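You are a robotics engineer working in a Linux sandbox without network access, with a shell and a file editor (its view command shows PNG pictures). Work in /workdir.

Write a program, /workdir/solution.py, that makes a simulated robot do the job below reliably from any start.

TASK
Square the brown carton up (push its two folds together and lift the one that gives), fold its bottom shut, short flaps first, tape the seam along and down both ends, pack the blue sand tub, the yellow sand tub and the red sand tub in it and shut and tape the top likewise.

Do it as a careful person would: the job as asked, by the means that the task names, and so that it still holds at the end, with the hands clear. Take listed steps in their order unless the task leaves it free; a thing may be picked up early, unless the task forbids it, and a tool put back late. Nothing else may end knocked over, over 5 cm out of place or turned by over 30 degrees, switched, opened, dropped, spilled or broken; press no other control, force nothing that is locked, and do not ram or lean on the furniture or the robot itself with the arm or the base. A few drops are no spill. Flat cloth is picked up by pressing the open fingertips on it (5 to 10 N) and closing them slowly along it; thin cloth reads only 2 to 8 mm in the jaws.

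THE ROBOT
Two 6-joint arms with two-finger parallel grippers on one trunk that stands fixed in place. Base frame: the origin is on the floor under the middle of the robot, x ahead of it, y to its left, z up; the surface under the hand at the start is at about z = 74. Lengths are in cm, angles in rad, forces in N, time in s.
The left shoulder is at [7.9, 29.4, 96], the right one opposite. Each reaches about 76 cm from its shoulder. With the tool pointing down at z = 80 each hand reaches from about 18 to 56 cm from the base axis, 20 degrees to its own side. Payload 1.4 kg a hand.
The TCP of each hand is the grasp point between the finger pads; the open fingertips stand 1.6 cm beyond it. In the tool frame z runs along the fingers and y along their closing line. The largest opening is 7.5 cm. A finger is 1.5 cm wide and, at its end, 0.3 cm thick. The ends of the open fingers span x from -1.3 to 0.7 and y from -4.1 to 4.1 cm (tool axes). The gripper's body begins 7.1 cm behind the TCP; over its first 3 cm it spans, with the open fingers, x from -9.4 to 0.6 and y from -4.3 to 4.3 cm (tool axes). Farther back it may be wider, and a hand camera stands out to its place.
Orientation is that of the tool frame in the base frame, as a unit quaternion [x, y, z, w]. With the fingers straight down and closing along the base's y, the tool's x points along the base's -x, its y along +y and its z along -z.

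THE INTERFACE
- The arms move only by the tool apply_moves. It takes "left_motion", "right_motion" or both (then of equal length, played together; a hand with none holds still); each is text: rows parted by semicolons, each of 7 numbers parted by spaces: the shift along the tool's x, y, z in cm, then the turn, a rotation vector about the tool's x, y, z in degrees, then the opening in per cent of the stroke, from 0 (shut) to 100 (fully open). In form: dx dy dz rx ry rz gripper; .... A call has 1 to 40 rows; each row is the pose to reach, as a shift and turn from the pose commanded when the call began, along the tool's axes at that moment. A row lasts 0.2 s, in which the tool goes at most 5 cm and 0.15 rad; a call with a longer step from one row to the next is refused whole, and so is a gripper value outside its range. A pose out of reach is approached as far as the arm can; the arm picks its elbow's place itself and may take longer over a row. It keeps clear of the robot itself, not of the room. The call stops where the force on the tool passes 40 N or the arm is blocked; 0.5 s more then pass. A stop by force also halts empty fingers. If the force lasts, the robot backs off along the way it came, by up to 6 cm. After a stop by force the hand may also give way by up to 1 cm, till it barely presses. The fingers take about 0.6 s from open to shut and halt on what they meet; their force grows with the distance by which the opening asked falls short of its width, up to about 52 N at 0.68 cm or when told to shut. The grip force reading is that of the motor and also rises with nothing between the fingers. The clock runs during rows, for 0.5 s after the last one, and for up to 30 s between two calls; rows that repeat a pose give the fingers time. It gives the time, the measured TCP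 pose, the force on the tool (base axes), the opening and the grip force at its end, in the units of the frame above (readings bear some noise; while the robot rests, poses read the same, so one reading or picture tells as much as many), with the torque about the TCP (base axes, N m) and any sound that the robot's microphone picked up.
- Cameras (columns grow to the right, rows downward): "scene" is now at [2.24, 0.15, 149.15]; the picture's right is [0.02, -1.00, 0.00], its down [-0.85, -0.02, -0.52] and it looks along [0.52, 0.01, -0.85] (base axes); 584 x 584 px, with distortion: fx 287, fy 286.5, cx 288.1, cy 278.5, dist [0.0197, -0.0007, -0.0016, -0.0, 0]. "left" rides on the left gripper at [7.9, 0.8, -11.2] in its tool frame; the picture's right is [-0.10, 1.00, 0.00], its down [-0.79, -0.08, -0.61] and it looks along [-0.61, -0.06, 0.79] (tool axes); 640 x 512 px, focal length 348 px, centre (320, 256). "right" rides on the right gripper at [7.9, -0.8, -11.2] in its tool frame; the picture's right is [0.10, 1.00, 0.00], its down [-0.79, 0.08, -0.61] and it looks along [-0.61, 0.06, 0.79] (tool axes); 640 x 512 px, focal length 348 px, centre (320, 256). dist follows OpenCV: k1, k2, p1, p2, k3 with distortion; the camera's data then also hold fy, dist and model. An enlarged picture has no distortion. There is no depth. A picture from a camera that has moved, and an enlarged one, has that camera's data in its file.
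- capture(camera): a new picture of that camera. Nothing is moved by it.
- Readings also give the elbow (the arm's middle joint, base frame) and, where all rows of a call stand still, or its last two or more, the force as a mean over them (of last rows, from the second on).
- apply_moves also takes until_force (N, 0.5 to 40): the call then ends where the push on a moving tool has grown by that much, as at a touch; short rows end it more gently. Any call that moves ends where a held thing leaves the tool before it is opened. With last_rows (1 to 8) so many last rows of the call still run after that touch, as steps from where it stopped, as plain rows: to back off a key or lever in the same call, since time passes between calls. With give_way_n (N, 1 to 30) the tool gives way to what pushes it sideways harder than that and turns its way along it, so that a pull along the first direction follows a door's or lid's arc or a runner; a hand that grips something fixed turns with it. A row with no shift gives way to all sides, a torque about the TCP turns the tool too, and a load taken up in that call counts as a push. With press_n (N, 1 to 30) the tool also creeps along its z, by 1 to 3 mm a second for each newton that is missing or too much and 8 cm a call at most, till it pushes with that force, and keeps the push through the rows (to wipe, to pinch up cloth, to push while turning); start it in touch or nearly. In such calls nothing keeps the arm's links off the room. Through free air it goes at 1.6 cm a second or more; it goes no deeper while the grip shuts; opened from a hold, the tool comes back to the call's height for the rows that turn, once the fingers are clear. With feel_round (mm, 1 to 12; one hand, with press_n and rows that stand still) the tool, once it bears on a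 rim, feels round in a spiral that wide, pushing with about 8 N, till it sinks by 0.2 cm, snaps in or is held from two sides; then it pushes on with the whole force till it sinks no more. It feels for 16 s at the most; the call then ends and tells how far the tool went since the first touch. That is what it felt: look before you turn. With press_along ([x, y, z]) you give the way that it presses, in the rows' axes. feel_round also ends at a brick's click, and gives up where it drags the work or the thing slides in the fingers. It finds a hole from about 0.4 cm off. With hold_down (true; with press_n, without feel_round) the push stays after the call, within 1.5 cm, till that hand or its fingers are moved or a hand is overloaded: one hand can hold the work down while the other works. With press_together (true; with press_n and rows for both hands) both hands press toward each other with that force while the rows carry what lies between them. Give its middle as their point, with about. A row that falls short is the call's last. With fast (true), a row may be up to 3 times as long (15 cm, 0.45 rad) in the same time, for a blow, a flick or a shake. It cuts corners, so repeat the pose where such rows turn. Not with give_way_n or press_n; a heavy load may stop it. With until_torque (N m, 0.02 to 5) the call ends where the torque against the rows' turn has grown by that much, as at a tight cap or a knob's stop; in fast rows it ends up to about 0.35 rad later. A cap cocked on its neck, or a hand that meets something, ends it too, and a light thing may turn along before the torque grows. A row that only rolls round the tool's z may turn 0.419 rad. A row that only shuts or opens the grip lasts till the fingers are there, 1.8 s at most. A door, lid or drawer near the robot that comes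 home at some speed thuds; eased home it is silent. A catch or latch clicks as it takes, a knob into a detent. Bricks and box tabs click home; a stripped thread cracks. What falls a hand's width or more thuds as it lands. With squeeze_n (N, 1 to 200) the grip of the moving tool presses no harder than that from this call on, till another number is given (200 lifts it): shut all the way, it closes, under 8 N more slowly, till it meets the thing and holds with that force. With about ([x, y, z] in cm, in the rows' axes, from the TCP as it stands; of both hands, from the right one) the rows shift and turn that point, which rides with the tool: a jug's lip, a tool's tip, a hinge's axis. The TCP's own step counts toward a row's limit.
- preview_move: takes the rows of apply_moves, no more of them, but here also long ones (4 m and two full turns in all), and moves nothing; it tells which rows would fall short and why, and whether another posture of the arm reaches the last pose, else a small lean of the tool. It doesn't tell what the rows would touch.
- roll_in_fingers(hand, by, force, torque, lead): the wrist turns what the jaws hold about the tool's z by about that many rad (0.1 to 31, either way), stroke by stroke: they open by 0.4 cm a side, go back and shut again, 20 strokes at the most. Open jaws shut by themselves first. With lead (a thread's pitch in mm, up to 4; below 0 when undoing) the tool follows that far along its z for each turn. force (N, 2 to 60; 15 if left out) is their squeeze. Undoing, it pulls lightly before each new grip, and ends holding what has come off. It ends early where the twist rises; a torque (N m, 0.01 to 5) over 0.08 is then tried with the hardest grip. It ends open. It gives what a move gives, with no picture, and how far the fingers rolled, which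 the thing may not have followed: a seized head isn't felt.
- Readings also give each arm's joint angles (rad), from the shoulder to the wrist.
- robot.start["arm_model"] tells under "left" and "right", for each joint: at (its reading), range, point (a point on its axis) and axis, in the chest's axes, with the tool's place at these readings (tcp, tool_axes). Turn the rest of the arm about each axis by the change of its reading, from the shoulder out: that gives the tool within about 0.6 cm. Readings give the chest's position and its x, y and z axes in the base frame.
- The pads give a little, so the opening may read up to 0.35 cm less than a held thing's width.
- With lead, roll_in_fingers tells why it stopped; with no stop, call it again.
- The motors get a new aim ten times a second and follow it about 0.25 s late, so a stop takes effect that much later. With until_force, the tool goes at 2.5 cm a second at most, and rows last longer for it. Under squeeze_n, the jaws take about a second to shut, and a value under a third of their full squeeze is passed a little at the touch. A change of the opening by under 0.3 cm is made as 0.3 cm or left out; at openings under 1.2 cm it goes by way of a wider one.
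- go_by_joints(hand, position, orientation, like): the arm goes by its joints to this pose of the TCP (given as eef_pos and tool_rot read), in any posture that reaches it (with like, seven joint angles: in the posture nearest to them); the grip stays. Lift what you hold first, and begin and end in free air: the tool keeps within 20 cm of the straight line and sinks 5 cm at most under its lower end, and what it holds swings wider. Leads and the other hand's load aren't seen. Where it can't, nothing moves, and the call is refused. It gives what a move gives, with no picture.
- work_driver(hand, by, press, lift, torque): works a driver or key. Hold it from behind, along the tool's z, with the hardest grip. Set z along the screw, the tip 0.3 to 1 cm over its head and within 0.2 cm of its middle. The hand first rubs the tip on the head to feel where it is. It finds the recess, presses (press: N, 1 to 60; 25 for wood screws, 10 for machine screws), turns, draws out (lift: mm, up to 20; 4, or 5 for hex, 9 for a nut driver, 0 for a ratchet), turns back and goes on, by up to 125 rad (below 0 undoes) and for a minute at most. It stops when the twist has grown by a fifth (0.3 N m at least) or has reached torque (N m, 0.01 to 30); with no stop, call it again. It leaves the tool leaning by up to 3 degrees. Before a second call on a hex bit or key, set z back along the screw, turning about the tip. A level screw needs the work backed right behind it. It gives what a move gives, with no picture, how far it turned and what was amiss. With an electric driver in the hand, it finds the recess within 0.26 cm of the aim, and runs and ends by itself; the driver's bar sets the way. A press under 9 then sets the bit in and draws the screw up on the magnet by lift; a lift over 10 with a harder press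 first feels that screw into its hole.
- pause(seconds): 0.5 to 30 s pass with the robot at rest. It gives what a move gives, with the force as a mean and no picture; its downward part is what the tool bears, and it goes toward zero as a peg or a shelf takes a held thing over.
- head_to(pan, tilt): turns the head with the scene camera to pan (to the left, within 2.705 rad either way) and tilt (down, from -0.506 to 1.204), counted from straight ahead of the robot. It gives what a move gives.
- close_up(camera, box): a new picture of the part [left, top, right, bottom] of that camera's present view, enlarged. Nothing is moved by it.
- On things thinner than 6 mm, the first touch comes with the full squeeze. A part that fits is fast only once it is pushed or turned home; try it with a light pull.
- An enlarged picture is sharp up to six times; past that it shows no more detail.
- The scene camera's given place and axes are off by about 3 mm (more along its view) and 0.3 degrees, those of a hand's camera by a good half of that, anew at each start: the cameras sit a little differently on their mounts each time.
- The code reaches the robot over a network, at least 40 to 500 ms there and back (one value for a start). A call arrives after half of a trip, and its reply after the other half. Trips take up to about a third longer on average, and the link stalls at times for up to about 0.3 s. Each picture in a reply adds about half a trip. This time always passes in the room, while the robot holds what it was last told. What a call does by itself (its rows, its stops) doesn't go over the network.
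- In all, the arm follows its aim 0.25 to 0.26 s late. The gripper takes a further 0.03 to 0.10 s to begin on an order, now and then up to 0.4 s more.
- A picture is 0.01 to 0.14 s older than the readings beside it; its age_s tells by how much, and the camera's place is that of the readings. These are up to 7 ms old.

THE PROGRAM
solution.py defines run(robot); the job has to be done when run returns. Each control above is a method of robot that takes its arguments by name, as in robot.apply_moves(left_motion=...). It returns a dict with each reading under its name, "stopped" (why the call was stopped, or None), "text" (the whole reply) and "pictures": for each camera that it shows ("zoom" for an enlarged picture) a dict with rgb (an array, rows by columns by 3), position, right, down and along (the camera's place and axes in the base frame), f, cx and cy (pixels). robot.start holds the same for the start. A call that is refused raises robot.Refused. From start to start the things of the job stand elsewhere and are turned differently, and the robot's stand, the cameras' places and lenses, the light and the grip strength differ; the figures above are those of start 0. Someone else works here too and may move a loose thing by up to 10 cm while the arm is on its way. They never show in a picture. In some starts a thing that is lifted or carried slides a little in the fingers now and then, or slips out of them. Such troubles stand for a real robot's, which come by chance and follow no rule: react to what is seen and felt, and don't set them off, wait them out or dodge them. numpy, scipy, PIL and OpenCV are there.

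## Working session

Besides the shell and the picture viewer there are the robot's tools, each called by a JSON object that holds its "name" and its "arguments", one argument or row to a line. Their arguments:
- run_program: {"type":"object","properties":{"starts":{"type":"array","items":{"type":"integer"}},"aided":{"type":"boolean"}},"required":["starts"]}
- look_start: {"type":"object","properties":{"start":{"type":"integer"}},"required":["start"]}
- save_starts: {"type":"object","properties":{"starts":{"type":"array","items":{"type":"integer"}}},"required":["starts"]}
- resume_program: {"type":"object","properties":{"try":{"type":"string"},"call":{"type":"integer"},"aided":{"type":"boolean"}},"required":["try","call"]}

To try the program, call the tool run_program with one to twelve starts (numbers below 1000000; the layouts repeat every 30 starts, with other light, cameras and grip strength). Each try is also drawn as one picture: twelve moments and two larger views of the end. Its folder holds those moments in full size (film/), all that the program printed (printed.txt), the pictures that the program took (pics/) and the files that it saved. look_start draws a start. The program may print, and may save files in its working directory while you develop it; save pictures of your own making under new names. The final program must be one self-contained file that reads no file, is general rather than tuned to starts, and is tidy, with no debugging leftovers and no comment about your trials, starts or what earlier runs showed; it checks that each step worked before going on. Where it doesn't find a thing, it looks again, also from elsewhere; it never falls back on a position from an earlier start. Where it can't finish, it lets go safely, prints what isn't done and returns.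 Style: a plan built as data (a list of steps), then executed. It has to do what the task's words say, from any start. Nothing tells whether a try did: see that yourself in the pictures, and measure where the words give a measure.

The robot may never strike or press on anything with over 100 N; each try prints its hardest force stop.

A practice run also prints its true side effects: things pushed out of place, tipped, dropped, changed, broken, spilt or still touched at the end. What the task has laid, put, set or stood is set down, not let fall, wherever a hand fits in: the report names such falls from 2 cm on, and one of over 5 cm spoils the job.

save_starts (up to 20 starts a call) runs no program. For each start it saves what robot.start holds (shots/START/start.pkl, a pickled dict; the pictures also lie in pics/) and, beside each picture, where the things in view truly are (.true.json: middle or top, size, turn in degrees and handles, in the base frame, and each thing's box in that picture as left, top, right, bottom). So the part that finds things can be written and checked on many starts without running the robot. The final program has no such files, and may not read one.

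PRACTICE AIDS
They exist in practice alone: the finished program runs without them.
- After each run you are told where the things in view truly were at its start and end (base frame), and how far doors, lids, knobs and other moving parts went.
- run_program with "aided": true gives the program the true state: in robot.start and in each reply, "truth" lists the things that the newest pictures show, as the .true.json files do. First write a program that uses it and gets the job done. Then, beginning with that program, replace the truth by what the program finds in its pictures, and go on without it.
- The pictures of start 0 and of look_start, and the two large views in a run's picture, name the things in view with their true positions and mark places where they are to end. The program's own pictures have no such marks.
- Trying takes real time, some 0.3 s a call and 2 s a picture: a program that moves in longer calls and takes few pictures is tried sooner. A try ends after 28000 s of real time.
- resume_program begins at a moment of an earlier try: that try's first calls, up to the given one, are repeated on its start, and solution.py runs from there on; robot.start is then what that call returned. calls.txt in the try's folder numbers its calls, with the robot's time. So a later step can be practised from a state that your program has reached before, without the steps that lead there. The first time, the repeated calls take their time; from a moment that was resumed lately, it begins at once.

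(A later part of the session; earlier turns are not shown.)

{"name": "run_program", "arguments": {
  "starts": [74,75,76,77,78,79,80,81,82,83,84,85],
  "aided": true
}}

```text
start 74: the program ran to its end; ended at 1408 s after 621 calls; force stops 0; side effects: none; picture: runs/111_start74/film.png
truly, at the start (base frame, cm): brown carton middle [51.5, -26.0, 74.2], turned -90.0 degrees; blue sand tub middle [49.5, 3.7, 76.5], turned -109.0 degrees; brown carton inside top [47.0, -26.0, 81.8], turned -90.0 degrees; yellow sand tub middle [52.3, -5.7, 76.5], turned -71.0 degrees; red sand tub middle [58.5, 2.0, 76.5], turned -102.0 degrees; brown carton left bottom flap middle [43.0, -22.5, 74.8], turned to 0.0 degrees (shut 90.0, open 0.0); brown carton front bottom flap middle [42.6, -26.0, 74.2], turned to 0.0 degrees (shut 90.0, open 0.0); brown carton left wall middle [51.5, -22.5, 74.8], turned to 2.0 degrees (shut 90.0, open 0.0); order tray middle [53.5, -1.0, 74.6], turned -90.0 degrees; brown carton back bottom flap middle [42.6, -41.0, 75.1], turned to 0.0 degrees (shut 90.0, open 0.0); folded yellow t-shirt middle [51.8, 25.8, 77.1], turned -89.0 degrees; folded yellow t-shirt middle [52.9, 25.1, 75.0], turned -91.0 degrees; brown carton back wall middle [51.5, -41.0, 75.1], turned to 178.0 degrees (shut 90.0, open 0.0); brown carton left top flap middle [60.0, -22.5, 74.8], turned to 0.0 degrees (shut 90.0, open 0.0); brown carton front top flap middle [60.4, -26.0, 74.2], turned to 0.0 degrees (shut 90.0, open 0.0); brown carton back top flap middle [60.4, -41.0, 75.1], turned to 0.0 degrees (shut 90.0, open 0.0)
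truly, at the end (base frame, cm): blue sand tub middle [48.1, -25.9, 76.4], turned -108.0 degrees; yellow sand tub middle [42.8, -21.7, 76.8], turned 55.0 degrees; red sand tub middle [51.8, -32.0, 76.8], turned -170.0 degrees; brown carton back wall middle [42.2, -31.6, 79.2], turned to 91.2 degrees (shut 90.0, open 0.0); brown carton back top flap middle [45.1, -29.1, 84.3], turned to 90.2 degrees (shut 90.0, open 0.0); brown carton left top flap middle [43.2, -20.8, 83.9], turned to 89.9 degrees (shut 90.0, open 0.0); brown carton right top flap middle [52.7, -32.1, 83.9], turned to 89.9 degrees (shut 90.0, open 0.0); folded yellow t-shirt middle [51.8, 25.8, 77.1], turned -89.0 degrees; brown carton back bottom flap middle [45.1, -29.1, 74.2], turned to 90.0 degrees (shut 90.0, open 0.0); folded yellow t-shirt middle [52.9, 25.1, 75.0], turned -91.0 degrees; brown carton left wall middle [40.7, -18.0, 79.2], turned to 88.8 degrees (shut 90.0, open 0.0); brown carton front top flap middle [50.8, -23.8, 84.3], turned to 90.2 degrees (shut 90.0, open 0.0); brown carton right wall middle [55.2, -35.0, 79.2], turned to 88.8 degrees (shut 90.0, open 0.0)
truly, parts that move: brown carton left bottom flap turns from 90 (shut) to 0 (open) degrees: 0 at the start, 0 to 144.6 on the way, 89.7 at the end; brown carton front bottom flap turns from 90 (shut) to 0 (open) degrees: 0 at the start, -35.1 to 90.3 on the way, 90 at the end; brown carton left wall turns from 90 (shut) to 0 (open) degrees: 2 at the start, 2 to 135 on the way, 88.8 at the end; brown carton back bottom flap turns from 90 (shut) to 0 (open) degrees: 0 at the start, -19.3 to 90.3 on the way, 90 at the end; brown carton back wall turns from 90 (shut) to 0 (open) degrees: 178 at the start, 45 to 178 on the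 way, 91.2 at the end; brown carton left top flap turns from 90 (shut) to 0 (open) degrees: 0 at the start, 0 to 125.5 on the way, 89.9 at the end; brown carton front top flap turns from 90 (shut) to 0 (open) degrees: 0 at the start, -20.7 to 90.3 on the way, 90.2 at the end; brown carton back top flap turns from 90 (shut) to 0 (open) degrees: 0 at the start, -34.4 to 90.3 on the way, 90.2 at the end
Trouble with "put the gun back": a move was stopped: stopped in row 1 (right hand): the held thing left the tool; the commanded pose is now the measured one.
The carton is packed and taped.

start 75: the program ran to its end; ended at 1213 s after 608 calls; force stops 0; side effects: none; picture: runs/111_start75/film.png
truly, at the start (base frame, cm): brown carton middle [47.5, -21.6, 74.2], turned -70.0 degrees; blue sand tub middle [48.9, 9.4, 76.5], turned -111.0 degrees; brown carton inside top [43.3, -23.1, 81.8], turned -70.0 degrees; yellow sand tub middle [51.4, -0.1, 76.5], turned -73.0 degrees; red sand tub middle [57.9, 7.4, 76.5], turned -104.0 degrees; brown carton left bottom flap middle [38.3, -21.2, 74.8], turned to 0.0 degrees (shut 90.0, open 0.0); brown carton front bottom flap middle [39.1, -24.6, 74.2], turned to 0.0 degrees (shut 90.0, open 0.0); brown carton left wall middle [46.3, -18.3, 74.8], turned to 2.0 degrees (shut 90.0, open 0.0); folded yellow t-shirt middle [51.8, 30.8, 77.1], turned -89.0 degrees; folded yellow t-shirt middle [52.9, 30.1, 75.0], turned -91.0 degrees; brown carton left top flap middle [54.2, -15.3, 74.8], turned to 0.0 degrees (shut 90.0, open 0.0); brown carton back bottom flap middle [44.3, -38.7, 75.1], turned to 0.0 degrees (shut 90.0, open 0.0); brown carton front top flap middle [55.8, -18.5, 74.2], turned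 to 0.0 degrees (shut 90.0, open 0.0); brown carton back wall middle [52.7, -35.6, 75.1], turned to 178.0 degrees (shut 90.0, open 0.0); order tray middle [52.8, 4.6, 74.6], turned -92.0 degrees; brown carton back top flap middle [61.0, -32.6, 75.1], turned to 0.0 degrees (shut 90.0, open 0.0)
truly, at the end (base frame, cm): blue sand tub middle [48.0, -21.3, 76.4], turned -15.0 degrees; yellow sand tub middle [43.0, -17.2, 76.8], turned 50.0 degrees; red sand tub middle [51.6, -27.4, 76.8], turned -177.0 degrees; brown carton back wall middle [41.9, -27.2, 79.2], turned to 91.1 degrees (shut 90.0, open 0.0); folded yellow t-shirt middle [51.8, 30.8, 77.1], turned -89.0 degrees; brown carton back top flap middle [44.8, -24.7, 84.3], turned to 90.2 degrees (shut 90.0, open 0.0); folded yellow t-shirt middle [52.9, 30.1, 75.0], turned -91.0 degrees; brown carton right top flap middle [52.4, -27.7, 83.9], turned to 89.9 degrees (shut 90.0, open 0.0); brown carton back bottom flap middle [44.8, -24.7, 74.2], turned to 90.0 degrees (shut 90.0, open 0.0); brown carton left top flap middle [42.9, -16.4, 83.9], turned to 89.9 degrees (shut 90.0, open 0.0); brown carton right wall middle [54.9, -30.6, 79.2], turned to 88.9 degrees (shut 90.0, open 0.0)
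truly, parts that move: brown carton left bottom flap turns from 90 (shut) to 0 (open) degrees: 0 at the start, 0 to 145.7 on the way, 89.7 at the end; brown carton front bottom flap turns from 90 (shut) to 0 (open) degrees: 0 at the start, -35 to 90.3 on the way, 90 at the end; brown carton left wall turns from 90 (shut) to 0 (open) degrees: 2 at the start, 2 to 135 on the way, 88.9 at the end; brown carton left top flap turns from 90 (shut) to 0 (open) degrees: 0 at the start, 0 to 125.8 on the way, 89.9 at the end; brown carton back bottom flap turns from 90 (shut) to 0 (open) degrees: 0 at the start, -18.7 to 90.3 on the way, 90 at the end; brown carton front top flap turns from 90 (shut) to 0 (open) degrees: 0 at the start, -22.1 to 90.3 on the way, 90.2 at the end; brown carton back wall turns from 90 (shut) to 0 (open) degrees: 178 at the start, 45 to 178 on the way, 91.1 at the end; brown carton back top flap turns from 90 (shut) to 0 (open) degrees: 0 at the start, -34 to 90.3 on the way, 90.2 at the end
The carton is packed and taped.

start 76: the program ran to its end; ended at 1372 s after 618 calls; force stops 0; side effects: none; picture: runs/111_start76/film.png
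truly, at the start (base frame, cm): blue sand tub middle [50.5, 14.3, 76.5], turned -126.0 degrees; brown carton inside top [44.2, -18.5, 81.8], turned -105.0 degrees; yellow sand tub middle [50.4, 4.5, 76.5], turned -89.0 degrees; red sand tub middle [58.6, 10.0, 76.5], turned -119.0 degrees; brown carton back bottom flap middle [36.2, -31.9, 75.1], turned to 0.0 degrees (shut 90.0, open 0.0); brown carton front bottom flap middle [39.9, -17.4, 74.2], turned to 0.0 degrees (shut 90.0, open 0.0); brown carton left bottom flap middle [41.2, -14.1, 74.8], turned to 0.0 degrees (shut 90.0, open 0.0); brown carton back wall middle [44.8, -34.1, 75.1], turned to 178.0 degrees (shut 90.0, open 0.0); brown carton left wall middle [49.4, -16.2, 74.8], turned to 2.0 degrees (shut 90.0, open 0.0); folded yellow t-shirt middle [51.8, 35.8, 77.1], turned -89.0 degrees; brown carton back top flap middle [53.4, -36.3, 75.1], turned to 0.0 degrees (shut 90.0, open 0.0); brown carton front top flap middle [57.1, -21.8, 74.2], turned to 0.0 degrees (shut 90.0, open 0.0); brown carton left top flap middle [57.6, -18.3, 74.8], turned to 0.0 degrees (shut 90.0, open 0.0); folded yellow t-shirt middle [52.9, 35.1, 75.0], turned -91.0 degrees; order tray middle [52.9, 8.6, 74.6], turned -107.0 degrees; red tape gun middle [64.6, -49.6, 76.9], turned 6.0 degrees
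truly, at the end (base frame, cm): brown carton middle [53.3, -17.0, 79.2], turned -50.0 degrees; red sand tub middle [51.4, -27.5, 76.8], turned -173.0 degrees; folded yellow t-shirt middle [51.8, 35.8, 77.1], turned -89.0 degrees; brown carton back wall middle [41.7, -27.2, 79.2], turned to 91.1 degrees (shut 90.0, open 0.0); brown carton back top flap middle [44.6, -24.7, 84.3], turned to 90.2 degrees (shut 90.0, open 0.0); folded yellow t-shirt middle [52.9, 35.1, 75.0], turned -91.0 degrees; brown carton right top flap middle [52.2, -27.8, 83.9], turned to 89.9 degrees (shut 90.0, open 0.0); brown carton left top flap middle [42.8, -16.4, 83.9], turned to 89.9 degrees (shut 90.0, open 0.0); brown carton right wall middle [54.7, -30.6, 79.2], turned to 88.9 degrees (shut 90.0, open 0.0)
truly, parts that move: brown carton back bottom flap turns from 90 (shut) to 0 (open) degrees: 0 at the start, -19.8 to 90.3 on the way, 90 at the end; brown carton front bottom flap turns from 90 (shut) to 0 (open) degrees: 0 at the start, -34.7 to 90.2 on the way, 89.9 at the end; brown carton left bottom flap turns from 90 (shut) to 0 (open) degrees: 0 at the start, 0 to 146 on the way, 89.7 at the end; brown carton back wall turns from 90 (shut) to 0 (open) degrees: 178 at the start, 45 to 178 on the way, 91.1 at the end; brown carton left wall turns from 90 (shut) to 0 (open) degrees: 2 at the start, 2 to 135 on the way, 88.9 at the end; brown carton back top flap turns from 90 (shut) to 0 (open) degrees: 0 at the start, -33.5 to 90.3 on the way, 90.2 at the end; brown carton front top flap turns from 90 (shut) to 0 (open) degrees: 0 at the start, -22 to 90.3 on the way, 90.2 at the end; brown carton left top flap turns from 90 (shut) to 0 (open) degrees: 0 at the start, 0 to 125.7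 on the way, 89.9 at the end
The carton is packed and taped.

start 77: the program ran to its end; ended at 1578 s after 667 calls; force stops 0; side effects: none; picture: runs/111_start77/film.png
truly, at the start (base frame, cm): blue sand tub middle [49.8, 7.0, 76.5], turned -88.0 degrees; brown carton inside top [49.9, -22.3, 81.8], turned -105.0 degrees; yellow sand tub middle [55.7, -0.9, 76.5], turned -51.0 degrees; red sand tub middle [58.8, 8.5, 76.5], turned -81.0 degrees; brown carton front bottom flap middle [45.7, -21.2, 74.2], turned to 0.0 degrees (shut 90.0, open 0.0); brown carton left bottom flap middle [47.0, -17.9, 74.8], turned to 0.0 degrees (shut 90.0, open 0.0); brown carton back bottom flap middle [41.7, -35.6, 75.1], turned to 0.0 degrees (shut 90.0, open 0.0); brown carton left wall middle [55.2, -20.1, 74.8], turned to 2.0 degrees (shut 90.0, open 0.0); brown carton back wall middle [50.3, -38.0, 75.1], turned to 178.0 degrees (shut 90.0, open 0.0); folded yellow t-shirt middle [56.8, 30.8, 77.1], turned -89.0 degrees; folded yellow t-shirt middle [57.9, 30.1, 75.0], turned -91.0 degrees; brown carton left top flap middle [63.3, -22.3, 74.8], turned to 0.0 degrees (shut 90.0, open 0.0); brown carton front top flap middle [62.8, -25.8, 74.2], turned to 0.0 degrees (shut 90.0, open 0.0); brown carton back top flap middle [58.9, -40.3, 75.1], turned to 0.0 degrees (shut 90.0, open 0.0); order tray middle [55.2, 4.0, 74.6], turned -69.0 degrees
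truly, at the end (base frame, cm): brown carton middle [56.2, -19.7, 79.2], turned -50.0 degrees; red sand tub middle [54.3, -30.4, 76.8], turned -162.0 degrees; brown carton back wall middle [44.5, -29.8, 79.2], turned to 90.9 degrees (shut 90.0, open 0.0); brown carton back top flap middle [47.4, -27.3, 84.3], turned to 90.2 degrees (shut 90.0, open 0.0); folded yellow t-shirt middle [56.8, 30.8, 77.1], turned -89.0 degrees; brown carton left top flap middle [45.6, -19.1, 83.9], turned to 89.9 degrees (shut 90.0, open 0.0); brown carton right top flap middle [55.0, -30.4, 83.9], turned to 89.9 degrees (shut 90.0, open 0.0); brown carton back bottom flap middle [47.4, -27.3, 74.2], turned to 90.0 degrees (shut 90.0, open 0.0); folded yellow t-shirt middle [57.9, 30.1, 75.0], turned -91.0 degrees; brown carton left wall middle [43.1, -16.2, 79.2], turned to 89.1 degrees (shut 90.0, open 0.0)
truly, parts that move: brown carton front bottom flap turns from 90 (shut) to 0 (open) degrees: 0 at the start, -34.8 to 90.2 on the way, 90 at the end; brown carton left bottom flap turns from 90 (shut) to 0 (open) degrees: 0 at the start, -0.5 to 139.4 on the way, 89.7 at the end; brown carton back bottom flap turns from 90 (shut) to 0 (open) degrees: 0 at the start, -18.3 to 90.3 on the way, 90 at the end; brown carton left wall turns from 90 (shut) to 0 (open) degrees: 2 at the start, 2 to 135 on the way, 89.1 at the end; brown carton back wall turns from 90 (shut) to 0 (open) degrees: 178 at the start, 45 to 178 on the way, 90.9 at the end; brown carton left top flap turns from 90 (shut) to 0 (open) degrees: 0 at the start, 0 to 123.2 on the way, 89.9 at the end; brown carton front top flap turns from 90 (shut) to 0 (open) degrees: 0 at the start, -22.6 to 90.3 on the way, 90.2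 at the end; brown carton back top flap turns from 90 (shut) to 0 (open) degrees: 0 at the start, -33.7 to 90.3 on the way, 90.2 at the end
Trouble with "pack the blue tub": a move was stopped: stopped in row 6 (right hand): the held thing left the tool; the commanded pose is now the measured one.
Trouble with "pack the blue tub": a move was stopped: stopped in row 4 (right hand): the held thing left the tool; the commanded pose is now the measured one.
The carton is packed and taped.

start 78: the program ran to its end; ended at 1309 s after 623 calls; force stops 0; side effects: none; picture: runs/111_start78/film.png
truly, at the start (base frame, cm): blue sand tub middle [46.9, 14.5, 76.5], turned -98.0 degrees; brown carton inside top [42.9, -18.3, 81.8], turned -89.0 degrees; yellow sand tub middle [51.4, 5.8, 76.5], turned -61.0 degrees; red sand tub middle [56.1, 14.5, 76.5], turned -92.0 degrees; brown carton left bottom flap middle [38.9, -14.8, 74.8], turned to 0.0 degrees (shut 90.0, open 0.0); brown carton front bottom flap middle [38.5, -18.3, 74.2], turned to 0.0 degrees (shut 90.0, open 0.0); brown carton left wall middle [47.3, -14.7, 74.8], turned to 2.0 degrees (shut 90.0, open 0.0); folded yellow t-shirt middle [51.8, 35.8, 77.1], turned -89.0 degrees; brown carton back bottom flap middle [38.7, -33.3, 75.1], turned to 0.0 degrees (shut 90.0, open 0.0); folded yellow t-shirt middle [52.9, 35.1, 75.0], turned -91.0 degrees; brown carton back wall middle [47.6, -33.2, 75.1], turned to 178.0 degrees (shut 90.0, open 0.0); brown carton left top flap middle [55.8, -14.6, 74.8], turned to 0.0 degrees (shut 90.0, open 0.0); brown carton front top flap middle [56.3, -18.1, 74.2], turned to 0.0 degrees (shut 90.0, open 0.0); brown carton back top flap middle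 [56.4, -33.1, 75.1], turned to 0.0 degrees (shut 90.0, open 0.0); order tray middle [51.7, 10.6, 74.6], turned -80.0 degrees
truly, at the end (base frame, cm): brown carton middle [53.7, -16.9, 79.2], turned -48.0 degrees; red sand tub middle [52.2, -27.4, 76.8], turned -104.0 degrees; brown carton back wall middle [42.3, -27.3, 79.2], turned to 91.1 degrees (shut 90.0, open 0.0); folded yellow t-shirt middle [51.8, 35.8, 77.1], turned -89.0 degrees; brown carton back top flap middle [45.2, -24.8, 84.3], turned to 90.1 degrees (shut 90.0, open 0.0); folded yellow t-shirt middle [52.9, 35.1, 75.0], turned -91.0 degrees; brown carton right top flap middle [52.8, -27.7, 83.9], turned to 89.9 degrees (shut 90.0, open 0.0); brown carton back bottom flap middle [45.2, -24.8, 74.2], turned to 90.0 degrees (shut 90.0, open 0.0); brown carton left top flap middle [43.1, -16.6, 83.9], turned to 89.9 degrees (shut 90.0, open 0.0); brown carton right wall middle [55.4, -30.5, 79.2], turned to 88.9 degrees (shut 90.0, open 0.0); brown carton front top flap middle [50.8, -19.4, 84.3], turned to 90.2 degrees (shut 90.0, open 0.0)
truly, parts that move: brown carton left bottom flap turns from 90 (shut) to 0 (open) degrees: 0 at the start, 0 to 145.4 on the way, 89.7 at the end; brown carton front bottom flap turns from 90 (shut) to 0 (open) degrees: 0 at the start, -35 to 90.2 on the way, 89.9 at the end; brown carton left wall turns from 90 (shut) to 0 (open) degrees: 2 at the start, 2 to 135 on the way, 88.9 at the end; brown carton back bottom flap turns from 90 (shut) to 0 (open) degrees: 0 at the start, -20.5 to 90.3 on the way, 90 at the end; brown carton back wall turns from 90 (shut) to 0 (open) degrees: 178 at the start, 45 to 178 on the way, 91.1 at the end; brown carton left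 top flap turns from 90 (shut) to 0 (open) degrees: 0 at the start, 0 to 121.8 on the way, 89.9 at the end; brown carton front top flap turns from 90 (shut) to 0 (open) degrees: 0 at the start, -22.8 to 90.3 on the way, 90.2 at the end; brown carton back top flap turns from 90 (shut) to 0 (open) degrees: 0 at the start, -34.4 to 90.2 on the way, 90.1 at the end
The carton is packed and taped.

start 79: the program ran to its end; ended at 1255 s after 617 calls; force stops 0; side effects: none; picture: runs/111_start79/film.png
truly, at the start (base frame, cm): blue sand tub middle [54.3, 18.6, 76.5], turned -120.0 degrees; brown carton inside top [46.9, -15.2, 81.8], turned -86.0 degrees; yellow sand tub middle [55.2, 8.8, 76.5], turned -82.0 degrees; red sand tub middle [62.8, 15.2, 76.5], turned -113.0 degrees; brown carton left bottom flap middle [42.6, -12.0, 74.8], turned to 0.0 degrees (shut 90.0, open 0.0); brown carton front bottom flap middle [42.4, -15.5, 74.2], turned to 0.0 degrees (shut 90.0, open 0.0); brown carton left wall middle [51.1, -11.4, 74.8], turned to 2.0 degrees (shut 90.0, open 0.0); folded yellow t-shirt middle [56.8, 40.8, 77.1], turned -89.0 degrees; brown carton back bottom flap middle [43.5, -30.5, 75.1], turned to 0.0 degrees (shut 90.0, open 0.0); folded yellow t-shirt middle [57.9, 40.1, 75.0], turned -91.0 degrees; brown carton back wall middle [52.3, -29.8, 75.1], turned to 178.0 degrees (shut 90.0, open 0.0); brown carton left top flap middle [59.5, -10.8, 74.8], turned to 0.0 degrees (shut 90.0, open 0.0); brown carton front top flap middle [60.2, -14.3, 74.2], turned to 0.0 degrees (shut 90.0, open 0.0); brown carton back top flap middle [61.2, -29.2, 75.1], turned to 0.0 degrees (shut 90.0, open 0.0); order tray middle [57.3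, 13.2, 74.6], turned -101.0 degrees
truly, at the end (base frame, cm): brown carton middle [56.5, -14.5, 79.2], turned -51.0 degrees; red sand tub middle [54.2, -25.2, 76.8], turned -152.0 degrees; brown carton back wall middle [44.8, -24.4, 79.2], turned to 91.2 degrees (shut 90.0, open 0.0); folded yellow t-shirt middle [56.8, 40.8, 77.1], turned -89.0 degrees; brown carton back top flap middle [47.8, -22.0, 84.3], turned to 90.2 degrees (shut 90.0, open 0.0); folded yellow t-shirt middle [57.9, 40.1, 75.0], turned -91.0 degrees
truly, parts that move: brown carton left bottom flap turns from 90 (shut) to 0 (open) degrees: 0 at the start, 0 to 146.3 on the way, 89.7 at the end; brown carton front bottom flap turns from 90 (shut) to 0 (open) degrees: 0 at the start, -35.3 to 90.3 on the way, 89.9 at the end; brown carton left wall turns from 90 (shut) to 0 (open) degrees: 2 at the start, 2 to 135 on the way, 88.8 at the end; brown carton back bottom flap turns from 90 (shut) to 0 (open) degrees: 0 at the start, -20.1 to 90.3 on the way, 90 at the end; brown carton back wall turns from 90 (shut) to 0 (open) degrees: 178 at the start, 45 to 178 on the way, 91.2 at the end; brown carton left top flap turns from 90 (shut) to 0 (open) degrees: 0 at the start, 0 to 122.6 on the way, 89.9 at the end; brown carton front top flap turns from 90 (shut) to 0 (open) degrees: 0 at the start, -22.1 to 90.3 on the way, 90.2 at the end; brown carton back top flap turns from 90 (shut) to 0 (open) degrees: 0 at the start, -34.7 to 90.3 on the way, 90.2 at the end
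The carton is packed and taped.

start 80: the program ran to its end; ended at 1379 s after 641 calls; force stops 0; side effects: none; picture: runs/111_start80/film.png
truly, at the start (base frame, cm): brown carton middle [52.1, -20.2, 74.2], turned -73.0 degrees; blue sand tub middle [49.9, 13.5, 76.5], turned -109.0 degrees; brown carton inside top [47.9, -21.5, 81.8], turned -73.0 degrees; yellow sand tub middle [52.6, 4.1, 76.5], turned -72.0 degrees; red sand tub middle [58.8, 11.7, 76.5], turned -103.0 degrees; brown carton left bottom flap middle [43.0, -19.4, 74.8], turned to 0.0 degrees (shut 90.0, open 0.0); brown carton front bottom flap middle [43.7, -22.8, 74.2], turned to 0.0 degrees (shut 90.0, open 0.0); brown carton left wall middle [51.1, -16.8, 74.8], turned to 2.0 degrees (shut 90.0, open 0.0); order tray middle [53.8, 8.7, 74.6], turned -91.0 degrees; brown carton back bottom flap middle [48.1, -37.2, 75.1], turned to 0.0 degrees (shut 90.0, open 0.0); brown carton back wall middle [56.6, -34.5, 75.1], turned to 178.0 degrees (shut 90.0, open 0.0); brown carton left top flap middle [59.2, -14.3, 74.8], turned to 0.0 degrees (shut 90.0, open 0.0); brown carton front top flap middle [60.6, -17.6, 74.2], turned to 0.0 degrees (shut 90.0, open 0.0); brown carton back top flap middle [65.1, -31.9, 75.1], turned to 0.0 degrees (shut 90.0, open 0.0); folded yellow t-shirt middle [56.8, 35.8, 77.1], turned -89.0 degrees; folded yellow t-shirt middle [57.9, 35.1, 75.0], turned -91.0 degrees
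truly, at the end (base frame, cm): brown carton middle [56.0, -16.4, 79.2], turned -50.0 degrees; red sand tub middle [53.8, -27.0, 76.8], turned 172.0 degrees; brown carton back wall middle [44.4, -26.5, 79.2], turned to 91.2 degrees (shut 90.0, open 0.0); brown carton back top flap middle [47.3, -24.0, 84.3], turned to 90.2 degrees (shut 90.0, open 0.0); folded yellow t-shirt middle [56.8, 35.8, 77.1], turned -89.0 degrees; folded yellow t-shirt middle [57.9, 35.1, 75.0], turned -91.0 degrees; brown carton right top flap middle [54.9, -27.1, 83.9], turned to 89.9 degrees (shut 90.0, open 0.0); brown carton back bottom flap middle [47.3, -24.0, 74.2], turned to 90.0 degrees (shut 90.0, open 0.0); brown carton left top flap middle [45.5, -15.7, 83.9], turned to 89.9 degrees (shut 90.0, open 0.0)
truly, parts that move: brown carton left bottom flap turns from 90 (shut) to 0 (open) degrees: 0 at the start, 0 to 144.4 on the way, 89.7 at the end; brown carton front bottom flap turns from 90 (shut) to 0 (open) degrees: 0 at the start, -34.7 to 90.3 on the way, 89.9 at the end; brown carton left wall turns from 90 (shut) to 0 (open) degrees: 2 at the start, 2 to 135 on the way, 88.8 at the end; brown carton back bottom flap turns from 90 (shut) to 0 (open) degrees: 0 at the start, -20 to 90.3 on the way, 90 at the end; brown carton back wall turns from 90 (shut) to 0 (open) degrees: 178 at the start, 45 to 178 on the way, 91.2 at the end; brown carton left top flap turns from 90 (shut) to 0 (open) degrees: 0 at the start, 0 to 127.8 on the way, 89.9 at the end; brown carton front top flap turns from 90 (shut) to 0 (open) degrees: 0 at the start, -22.4 to 90.3 on the way, 90.2 at the end; brown carton back top flap turns from 90 (shut) to 0 (open) degrees: 0 at the start, -33.8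 to 90.3 on the way, 90.2 at the end
Trouble with "pack the blue tub": a move was stopped: stopped in row 4 (right hand): the held thing left the tool; the commanded pose is now the measured one.
The carton is packed and taped.

start 81: the program ran to its end; ended at 1306 s after 646 calls; force stops 0; side effects: none; picture: runs/111_start81/film.png
truly, at the start (base frame, cm): blue sand tub middle [47.1, 15.3, 76.5], turned -116.0 degrees; brown carton inside top [42.6, -15.2, 81.8], turned -92.0 degrees; yellow sand tub middle [48.7, 5.6, 76.5], turned -78.0 degrees; red sand tub middle [55.8, 12.6, 76.5], turned -109.0 degrees; brown carton left bottom flap middle [38.7, -11.6, 74.8], turned to 0.0 degrees (shut 90.0, open 0.0); brown carton front bottom flap middle [38.2, -15.1, 74.2], turned to 0.0 degrees (shut 90.0, open 0.0); folded yellow t-shirt middle [51.8, 35.8, 77.1], turned -89.0 degrees; brown carton left wall middle [47.2, -11.9, 74.8], turned to 2.0 degrees (shut 90.0, open 0.0); brown carton back bottom flap middle [37.8, -30.1, 75.1], turned to 0.0 degrees (shut 90.0, open 0.0); folded yellow t-shirt middle [52.9, 35.1, 75.0], turned -91.0 degrees; brown carton back wall middle [46.6, -30.4, 75.1], turned to 178.0 degrees (shut 90.0, open 0.0); brown carton left top flap middle [55.7, -12.1, 74.8], turned to 0.0 degrees (shut 90.0, open 0.0); brown carton front top flap middle [56.0, -15.7, 74.2], turned to 0.0 degrees (shut 90.0, open 0.0); brown carton back top flap middle [55.5, -30.6, 75.1], turned to 0.0 degrees (shut 90.0, open 0.0); order tray middle [50.5, 10.2, 74.6], turned -97.0 degrees
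truly, at the end (base frame, cm): brown carton middle [53.2, -16.7, 79.2], turned -50.0 degrees; red sand tub middle [51.1, -27.0, 76.8], turned -101.0 degrees; brown carton back wall middle [41.6, -26.8, 79.2], turned to 91.1 degrees (shut 90.0, open 0.0); folded yellow t-shirt middle [51.8, 35.8, 77.1], turned -89.0 degrees; brown carton back top flap middle [44.5, -24.4, 84.3], turned to 90.2 degrees (shut 90.0, open 0.0); folded yellow t-shirt middle [52.9, 35.1, 75.0], turned -91.0 degrees; brown carton right top flap middle [52.1, -27.5, 83.9], turned to 89.9 degrees (shut 90.0, open 0.0); brown carton back bottom flap middle [44.5, -24.4, 74.2], turned to 90.0 degrees (shut 90.0, open 0.0); brown carton left top flap middle [42.7, -16.1, 83.9], turned to 89.9 degrees (shut 90.0, open 0.0); brown carton right wall middle [54.6, -30.4, 79.2], turned to 88.9 degrees (shut 90.0, open 0.0); red tape gun middle [55.5, -54.3, 76.9], turned 2.0 degrees; brown carton front top flap middle [50.3, -19.2, 84.3], turned to 90.2 degrees (shut 90.0, open 0.0)
truly, parts that move: brown carton left bottom flap turns from 90 (shut) to 0 (open) degrees: 0 at the start, 0 to 146 on the way, 89.7 at the end; brown carton front bottom flap turns from 90 (shut) to 0 (open) degrees: 0 at the start, -35.1 to 90.3 on the way, 90 at the end; brown carton left wall turns from 90 (shut) to 0 (open) degrees: 2 at the start, 2 to 135 on the way, 88.9 at the end; brown carton back bottom flap turns from 90 (shut) to 0 (open) degrees: 0 at the start, -19.8 to 90.3 on the way, 90 at the end; brown carton back wall turns from 90 (shut) to 0 (open) degrees: 178 at the start, 45 to 178 on the way, 91.1 at the end; brown carton left top flap turns from 90 (shut) to 0 (open) degrees: 0 at the start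, 0 to 125.6 on the way, 89.9 at the end; brown carton front top flap turns from 90 (shut) to 0 (open) degrees: 0 at the start, -21.2 to 90.3 on the way, 90.2 at the end; brown carton back top flap turns from 90 (shut) to 0 (open) degrees: 0 at the start, -34.1 to 90.3 on the way, 90.2 at the end
Trouble with "pack the red tub": the tub has been moved.
The carton is packed and taped.

start 82: the program ran to its end; ended at 1243 s after 619 calls; force stops 0; side effects: none; picture: runs/111_start82/film.png
truly, at the start (base frame, cm): brown carton middle [47.8, -11.4, 74.2], turned -76.0 degrees; blue sand tub middle [46.9, 18.2, 76.5], turned -111.0 degrees; brown carton inside top [43.5, -12.4, 81.8], turned -76.0 degrees; yellow sand tub middle [49.4, 8.7, 76.5], turned -73.0 degrees; red sand tub middle [55.8, 16.2, 76.5], turned -104.0 degrees; brown carton left bottom flap middle [38.8, -9.9, 74.8], turned to 0.0 degrees (shut 90.0, open 0.0); brown carton front bottom flap middle [39.2, -13.5, 74.2], turned to 0.0 degrees (shut 90.0, open 0.0); brown carton back bottom flap middle [42.7, -28.0, 75.1], turned to 0.0 degrees (shut 90.0, open 0.0); brown carton left wall middle [47.0, -8.0, 74.8], turned to 2.0 degrees (shut 90.0, open 0.0); folded yellow t-shirt middle [51.8, 40.8, 77.1], turned -89.0 degrees; folded yellow t-shirt middle [52.9, 40.1, 75.0], turned -91.0 degrees; brown carton back wall middle [51.4, -25.9, 75.1], turned to 178.0 degrees (shut 90.0, open 0.0); brown carton left top flap middle [55.3, -6.0, 74.8], turned to 0.0 degrees (shut 90.0, open 0.0); brown carton front top flap middle [56.5, -9.3, 74.2], turned to 0.0 degrees (shut 90.0, open 0.0); brown carton back top flap middle [60.0, -23.8, 75.1], turned to 0.0 degrees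 (shut 90.0, open 0.0); order tray middle [50.7, 13.3, 74.6], turned -92.0 degrees
truly, at the end (base frame, cm): red sand tub middle [50.8, -27.3, 76.8], turned -131.0 degrees; brown carton back wall middle [41.1, -26.9, 79.2], turned to 91.1 degrees (shut 90.0, open 0.0); folded yellow t-shirt middle [51.8, 40.8, 77.1], turned -89.0 degrees; brown carton back top flap middle [44.0, -24.4, 84.3], turned to 90.1 degrees (shut 90.0, open 0.0); folded yellow t-shirt middle [52.9, 40.1, 75.0], turned -91.0 degrees; brown carton right top flap middle [51.6, -27.4, 83.9], turned to 89.9 degrees (shut 90.0, open 0.0); brown carton back bottom flap middle [44.0, -24.4, 74.2], turned to 90.0 degrees (shut 90.0, open 0.0); brown carton left top flap middle [42.1, -16.1, 83.9], turned to 89.9 degrees (shut 90.0, open 0.0); brown carton right wall middle [54.2, -30.2, 79.2], turned to 88.9 degrees (shut 90.0, open 0.0); red tape gun middle [55.7, -51.0, 76.9], turned -14.0 degrees; tea towel middle [52.7, -68.9, 76.1], its own corners [[41.5, -69.5, 74.1], [50.6, -73.7, 74.1], [65.5, -71.2, 74.1], [51.2, -71.6, 79.9]], 20% lying open
truly, parts that move: brown carton left bottom flap turns from 90 (shut) to 0 (open) degrees: 0 at the start, 0 to 146.3 on the way, 89.7 at the end; brown carton front bottom flap turns from 90 (shut) to 0 (open) degrees: 0 at the start, -35 to 90.1 on the way, 89.9 at the end; brown carton back bottom flap turns from 90 (shut) to 0 (open) degrees: 0 at the start, -19.1 to 90.3 on the way, 90 at the end; brown carton left wall turns from 90 (shut) to 0 (open) degrees: 2 at the start, 2 to 135 on the way, 88.9 at the end; brown carton back wall turns from 90 (shut) to 0 (open) degrees: 178 at the start, 45 to 178 on the way, 91.1 at the end; brown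 carton left top flap turns from 90 (shut) to 0 (open) degrees: 0 at the start, 0 to 124.6 on the way, 89.9 at the end; brown carton front top flap turns from 90 (shut) to 0 (open) degrees: 0 at the start, -23.1 to 90.3 on the way, 90.2 at the end; brown carton back top flap turns from 90 (shut) to 0 (open) degrees: 0 at the start, -33.5 to 90.2 on the way, 90.1 at the end
The carton is packed and taped.

start 83: the program ran to its end; ended at 1299 s after 607 calls; force stops 0; side effects: none; picture: runs/111_start83/film.png
truly, at the start (base frame, cm): blue sand tub middle [49.1, 4.8, 76.5], turned -113.0 degrees; brown carton inside top [36.9, -26.0, 81.8], turned -85.0 degrees; yellow sand tub middle [51.3, -4.8, 76.5], turned -75.0 degrees; red sand tub middle [58.0, 2.5, 76.5], turned -106.0 degrees; brown carton left bottom flap middle [32.6, -22.9, 74.8], turned to 0.0 degrees (shut 90.0, open 0.0); brown carton front bottom flap middle [32.5, -26.4, 74.2], turned to 0.0 degrees (shut 90.0, open 0.0); brown carton left wall middle [41.0, -22.2, 74.8], turned to 2.0 degrees (shut 90.0, open 0.0); brown carton back bottom flap middle [33.8, -41.4, 75.1], turned to 0.0 degrees (shut 90.0, open 0.0); folded yellow t-shirt middle [46.8, 25.8, 77.1], turned -89.0 degrees; brown carton left top flap middle [49.5, -21.4, 74.8], turned to 0.0 degrees (shut 90.0, open 0.0); brown carton back wall middle [42.7, -40.6, 75.1], turned to 178.0 degrees (shut 90.0, open 0.0); brown carton front top flap middle [50.2, -24.9, 74.2], turned to 0.0 degrees (shut 90.0, open 0.0); folded yellow t-shirt middle [47.9, 25.1, 75.0], turned -91.0 degrees; brown carton back top flap middle [51.5, -39.8, 75.1], turned to 0.0 degrees (shut 90.0, open 0.0); order tray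 middle [52.8, -0.2, 74.6], turned -94.0 degrees; white dish middle [67.5, 28.0, 75.1], turned -90.0 degrees
truly, at the end (base frame, cm): blue sand tub middle [47.5, -24.7, 76.4], turned -117.0 degrees; yellow sand tub middle [42.3, -21.0, 76.8], turned 84.0 degrees; red sand tub middle [51.4, -31.3, 76.8], turned -175.0 degrees; brown carton back wall middle [41.5, -30.7, 79.2], turned to 91.1 degrees (shut 90.0, open 0.0); brown carton back top flap middle [44.4, -28.2, 84.3], turned to 90.2 degrees (shut 90.0, open 0.0); folded yellow t-shirt middle [46.8, 25.8, 77.1], turned -89.0 degrees; folded yellow t-shirt middle [47.9, 25.1, 75.0], turned -91.0 degrees; brown carton right top flap middle [52.0, -31.1, 83.9], turned to 89.9 degrees (shut 90.0, open 0.0); brown carton left top flap middle [42.4, -20.0, 83.9], turned to 89.9 degrees (shut 90.0, open 0.0); brown carton back bottom flap middle [44.4, -28.2, 74.2], turned to 90.0 degrees (shut 90.0, open 0.0); red tape gun middle [50.2, -66.5, 76.9], turned -7.0 degrees; brown carton right wall middle [54.6, -34.0, 79.2], turned to 88.9 degrees (shut 90.0, open 0.0); brown carton front top flap middle [50.0, -22.9, 84.3], turned to 90.3 degrees (shut 90.0, open 0.0); brown carton left wall middle [39.8, -17.1, 79.2], turned to 88.9 degrees (shut 90.0, open 0.0)
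truly, parts that move: brown carton left bottom flap turns from 90 (shut) to 0 (open) degrees: 0 at the start, 0 to 145.8 on the way, 89.7 at the end; brown carton front bottom flap turns from 90 (shut) to 0 (open) degrees: 0 at the start, -34.3 to 90.2 on the way, 90 at the end; brown carton left wall turns from 90 (shut) to 0 (open) degrees: 2 at the start, 2 to 135 on the way, 88.9 at the end; brown carton back bottom flap turns from 90 (shut) to 0 (open) degrees: 0 at the start, -19.7 to 90.3 on the way, 90 at the end; brown carton left top flap turns from 90 (shut) to 0 (open) degrees: 0 at the start, 0 to 124.8 on the way, 89.9 at the end; brown carton back wall turns from 90 (shut) to 0 (open) degrees: 178 at the start, 45 to 178 on the way, 91.1 at the end; brown carton front top flap turns from 90 (shut) to 0 (open) degrees: 0 at the start, -24.4 to 90.3 on the way, 90.3 at the end; brown carton back top flap turns from 90 (shut) to 0 (open) degrees: 0 at the start, -34.1 to 90.3 on the way, 90.2 at the end
The carton is packed and taped.

start 84: the program ran to its end; ended at 1232 s after 620 calls; force stops 0; side effects: none; picture: runs/111_start84/film.png
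truly, at the start (base frame, cm): brown carton middle [48.6, -16.9, 74.2], turned -94.0 degrees; blue sand tub middle [49.1, 12.9, 76.5], turned -103.0 degrees; brown carton inside top [44.1, -16.6, 81.8], turned -94.0 degrees; yellow sand tub middle [52.9, 3.9, 76.5], turned -65.0 degrees; red sand tub middle [58.3, 12.2, 76.5], turned -96.0 degrees; brown carton left bottom flap middle [40.3, -12.8, 74.8], turned to 0.0 degrees (shut 90.0, open 0.0); brown carton front bottom flap middle [39.7, -16.3, 74.2], turned to 0.0 degrees (shut 90.0, open 0.0); brown carton left wall middle [48.8, -13.4, 74.8], turned to 2.0 degrees (shut 90.0, open 0.0); brown carton back bottom flap middle [38.6, -31.2, 75.1], turned to 0.0 degrees (shut 90.0, open 0.0); brown carton back wall middle [47.5, -31.9, 75.1], turned to 178.0 degrees (shut 90.0, open 0.0); brown carton left top flap middle [57.3, -14.0, 74.8], turned to 0.0 degrees (shut 90.0, open 0.0); brown carton front top flap middle [57.4, -17.5, 74.2], turned to 0.0 degrees (shut 90.0, open 0.0); order tray middle [53.6, 8.7, 74.6], turned -84.0 degrees; brown carton back top flap middle [56.4, -32.5, 75.1], turned to 0.0 degrees (shut 90.0, open 0.0); folded yellow t-shirt middle [51.8, 35.8, 77.1], turned -89.0 degrees; folded yellow t-shirt middle [52.9, 35.1, 75.0], turned -91.0 degrees
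truly, at the end (base frame, cm): red sand tub middle [51.8, -27.5, 76.8], turned -119.0 degrees; brown carton back wall middle [41.9, -26.9, 79.2], turned to 91.0 degrees (shut 90.0, open 0.0); folded yellow t-shirt middle [51.8, 35.8, 77.1], turned -89.0 degrees; brown carton back top flap middle [44.8, -24.4, 84.3], turned to 90.2 degrees (shut 90.0, open 0.0); folded yellow t-shirt middle [52.9, 35.1, 75.0], turned -91.0 degrees; brown carton right top flap middle [52.4, -27.4, 83.9], turned to 89.9 degrees (shut 90.0, open 0.0); brown carton back bottom flap middle [44.8, -24.4, 74.2], turned to 90.0 degrees (shut 90.0, open 0.0); brown carton left top flap middle [42.9, -16.1, 83.9], turned to 89.9 degrees (shut 90.0, open 0.0); brown carton right wall middle [54.9, -30.2, 79.2], turned to 89.0 degrees (shut 90.0, open 0.0); brown carton front top flap middle [50.5, -19.1, 84.3], turned to 90.2 degrees (shut 90.0, open 0.0)
truly, parts that move: brown carton left bottom flap turns from 90 (shut) to 0 (open) degrees: 0 at the start, 0 to 145.9 on the way, 89.7 at the end; brown carton front bottom flap turns from 90 (shut) to 0 (open) degrees: 0 at the start, -34.5 to 90.3 on the way, 89.9 at the end; brown carton left wall turns from 90 (shut) to 0 (open) degrees: 2 at the start, 2 to 135 on the way, 89 at the end; brown carton back bottom flap turns from 90 (shut) to 0 (open) degrees: 0 at the start, -19.6 to 90.3 on the way, 90 at the end; brown carton back wall turns from 90 (shut) to 0 (open) degrees: 178 at the start, 45 to 178 on the way, 91 at the end; brown carton left top flap turns from 90 (shut) to 0 (open) degrees: 0 at the start, 0 to 125.3 on the way, 89.9 at the end; brown carton front top flap turns from 90 (shut) to 0 (open) degrees: 0 at the start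, -22.5 to 90.3 on the way, 90.2 at the end; brown carton back top flap turns from 90 (shut) to 0 (open) degrees: 0 at the start, -33.9 to 90.3 on the way, 90.2 at the end
The carton is packed and taped.

start 85: the program ran to its end; ended at 1469 s after 647 calls; force stops 0; side effects: none; picture: runs/111_start85/film.png
truly, at the start (base frame, cm): brown carton middle [46.5, -6.0, 74.2], turned -90.0 degrees; blue sand tub middle [44.5, 23.7, 76.5], turned -109.0 degrees; brown carton inside top [42.0, -6.0, 81.8], turned -90.0 degrees; yellow sand tub middle [47.3, 14.3, 76.5], turned -71.0 degrees; red sand tub middle [53.5, 22.0, 76.5], turned -102.0 degrees; brown carton front bottom flap middle [37.6, -6.0, 74.2], turned to 0.0 degrees (shut 90.0, open 0.0); brown carton left bottom flap middle [38.0, -2.5, 74.8], turned to 0.0 degrees (shut 90.0, open 0.0); brown carton back bottom flap middle [37.6, -21.0, 75.1], turned to 0.0 degrees (shut 90.0, open 0.0); brown carton left wall middle [46.5, -2.5, 74.8], turned to 2.0 degrees (shut 90.0, open 0.0); brown carton back wall middle [46.5, -21.0, 75.1], turned to 178.0 degrees (shut 90.0, open 0.0); brown carton left top flap middle [55.0, -2.5, 74.8], turned to 0.0 degrees (shut 90.0, open 0.0); brown carton front top flap middle [55.4, -6.0, 74.2], turned to 0.0 degrees (shut 90.0, open 0.0); folded yellow t-shirt middle [46.8, 45.8, 77.1], turned -89.0 degrees; brown carton back top flap middle [55.4, -21.0, 75.1], turned to 0.0 degrees (shut 90.0, open 0.0); folded yellow t-shirt middle [47.9, 45.1, 75.0], turned -91.0 degrees; order tray middle [48.5, 19.0, 74.6], turned -90.0 degrees
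truly, at the end (base frame, cm): red sand tub middle [51.3, -22.0, 76.8], turned 173.0 degrees; folded yellow t-shirt middle [46.8, 45.8, 77.1], turned -89.0 degrees; folded yellow t-shirt middle [47.9, 45.1, 75.0], turned -91.0 degrees; tea towel middle [47.5, -63.9, 75.8], its own corners [[36.3, -64.6, 74.1], [45.6, -68.7, 74.1], [60.6, -66.1, 74.1], [46.2, -66.6, 79.5]], 20% lying open; brown carton back wall middle [41.8, -21.7, 79.2], turned to 91.1 degrees (shut 90.0, open 0.0); red tape gun middle [50.9, -43.9, 76.9], turned 5.0 degrees; brown carton back top flap middle [44.7, -19.2, 84.3], turned to 90.2 degrees (shut 90.0, open 0.0); order tray middle [48.5, 19.0, 74.6], turned -90.0 degrees; brown carton right top flap middle [52.3, -22.4, 83.9], turned to 89.9 degrees (shut 90.0, open 0.0)
truly, parts that move: brown carton front bottom flap turns from 90 (shut) to 0 (open) degrees: 0 at the start, -35.3 to 90.3 on the way, 89.9 at the end; brown carton left bottom flap turns from 90 (shut) to 0 (open) degrees: 0 at the start, 0 to 145.3 on the way, 89.7 at the end; brown carton back bottom flap turns from 90 (shut) to 0 (open) degrees: 0 at the start, -19.4 to 90.3 on the way, 90 at the end; brown carton left wall turns from 90 (shut) to 0 (open) degrees: 2 at the start, 2 to 135 on the way, 88.9 at the end; brown carton back wall turns from 90 (shut) to 0 (open) degrees: 178 at the start, 45 to 178 on the way, 91.1 at the end; brown carton left top flap turns from 90 (shut) to 0 (open) degrees: 0 at the start, 0 to 122.7 on the way, 89.9 at the end; brown carton front top flap turns from 90 (shut) to 0 (open) degrees: 0 at the start, -23.1 to 90.3 on the way, 90.2 at the end; brown carton back top flap turns from 90 (shut) to 0 (open) degrees: 0 at the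 start, -34.8 to 90.3 on the way, 90.2 at the end
Trouble with "pack the blue tub": nothing of the colour sought is in view.
The carton is packed and taped.
```

```bash
cd /workdir && cp solution.py tmp/dev_111.py && cp tmp/final_v1.py solution.py; cat dev/verify.py | head -40; ./py dev/verify.py 111; grep -h "OFF" runs/111_*/log.txt | awk '{print $2}' | sort -n | awk '{a[NR]=$1} END {print NR, a[int(NR*.5)], a[int(NR*.9)], a[int(NR*.99)], a[NR]}'; grep -c RENEW runs/111_*/log.txt | tr '\n' ' '; grep -n "TROUBLE\|FAILED\|RECOVER\|SEARCH\|blocked\|refused" runs/111_*/log.txt | cut -c1-260
```

```text
# usage: ./py dev/verify.py 103  -> tmp/v.png : per start bottom tape | tubs | top tape
import json,sys,glob,numpy as np,cv2
from PIL import Image, ImageDraw
g={'__name__':'lib'}; exec(compile(open('/workdir/tmp/final_v1.py').read(),'s','exec'),g); globals().update(g)
rows=[]
for d in sorted(glob.glob('runs/%s_start*'%sys.argv[1])):
    Z_=[]
    for f in sorted(glob.glob(d+'/pics/*zoom.png')):
        j=json.load(open(f[:-4]+'.json')); v=View(dict(j,rgb=np.zeros((2,2,3))))
        W,H=Image.open(f).size
        for z in (84.5,91.7):
            p=v.on_level(np.array([W/2,H/2]),z); w=W/v.scale(p)
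            if 31<w<33: Z_.append((f,z)); break
    low=[f for f,z in Z_ if z<90]; high=[f for f,z in Z_ if z>90]
    print(d,len(high),len(low))
    if not high or len(low)<2: continue
    tiles=[Image.open(f).convert('RGB').resize((300,300)) for f in (high[-1],low[-2],low[-1])]
    im=Image.new('RGB',(900,300))
    for k,t in enumerate(tiles): im.paste(t,(300*k,0))
    ImageDraw.Draw(im).text((3,3),d[5:],fill=(255,0,0)); rows.append(im)
n=(len(rows)+1)//2
out=Image.new('RGB',(1810,300*n),'white')
for k,r in enumerate(rows): out.paste(r,(910*(k%2),300*(k//2)))
out.save('tmp/v.png')
runs/111_start74 3 6
runs/111_start75 3 6
runs/111_start76 4 6
runs/111_start77 3 8
runs/111_start78 3 5
runs/111_start79 3 6
runs/111_start80 3 6
runs/111_start81 3 7
runs/111_start82 3 6
runs/111_start83 3 6
runs/111_start84 3 6
runs/111_start85 3 6
1399 0.22 0.38 0.60 2.37
runs/111_start74/log.txt:3 runs/111_start75/log.txt:3 runs/111_start76/log.txt:2 runs/111_start77/log.txt:7 runs/111_start78/log.txt:3 runs/111_start79/log.txt:2 runs/111_start80/log.txt:4 runs/111_start81/log.txt:2 runs/111_start82/log.txt:3 runs/111_start83/log.txt:2 runs/111_start84/log.txt:3 runs/111_start85/log.txt:2 runs/111_start74/log.txt:790:TROUBLE a move was stopped: stopped in row 1 (right hand): the held thing left the tool; the commanded pose is now the measured one [('move_gun', 2095), ('lay_gun', 2011), ('travel', 498), ('move', 358), ('play', 443)]
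runs/111_start74/log.txt:799:FAILED 28 put the gun back
runs/111_start77/log.txt:516:TROUBLE a move was stopped: stopped in row 6 (right hand): the held thing left the tool; the commanded pose is now the measured one [('pack', 1898), ('fetch_tub', 1887), ('set_tub_down', 1829), ('travel', 498), ('move', 358), ('pla
runs/111_start77/log.txt:531:FAILED 18 pack the blue tub
runs/111_start77/log.txt:548:TROUBLE a move was stopped: stopped in row 4 (right hand): the held thing left the tool; the commanded pose is now the measured one [('pack', 1898), ('fetch_tub', 1886), ('take_tub', 1824), ('move', 358), ('play', 443)]
runs/111_start77/log.txt:563:FAILED 18 pack the blue tub
runs/111_start80/log.txt:512:TROUBLE a move was stopped: stopped in row 4 (right hand): the held thing left the tool; the commanded pose is now the measured one [('pack', 1898), ('fetch_tub', 1886), ('take_tub', 1824), ('move', 358), ('play', 443)]
runs/111_start80/log.txt:527:FAILED 18 pack the blue tub
runs/111_start81/log.txt:592:TROUBLE the tub has been moved [('pack', 1898), ('fetch_tub', 1883), ('take_tub', 1817), ('find_tub', 1807)]
runs/111_start81/log.txt:607:FAILED 20 pack the red tub
runs/111_start85/log.txt:516:TROUBLE nothing of the colour sought is in view [('pack', 1898), ('fetch_tub', 1883), ('take_tub', 1817), ('find_tub', 1804), ('find_toppled_tub', 1783), ('largest_patch', 812)]
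runs/111_start85/log.txt:531:FAILED 18 pack the blue tub
```

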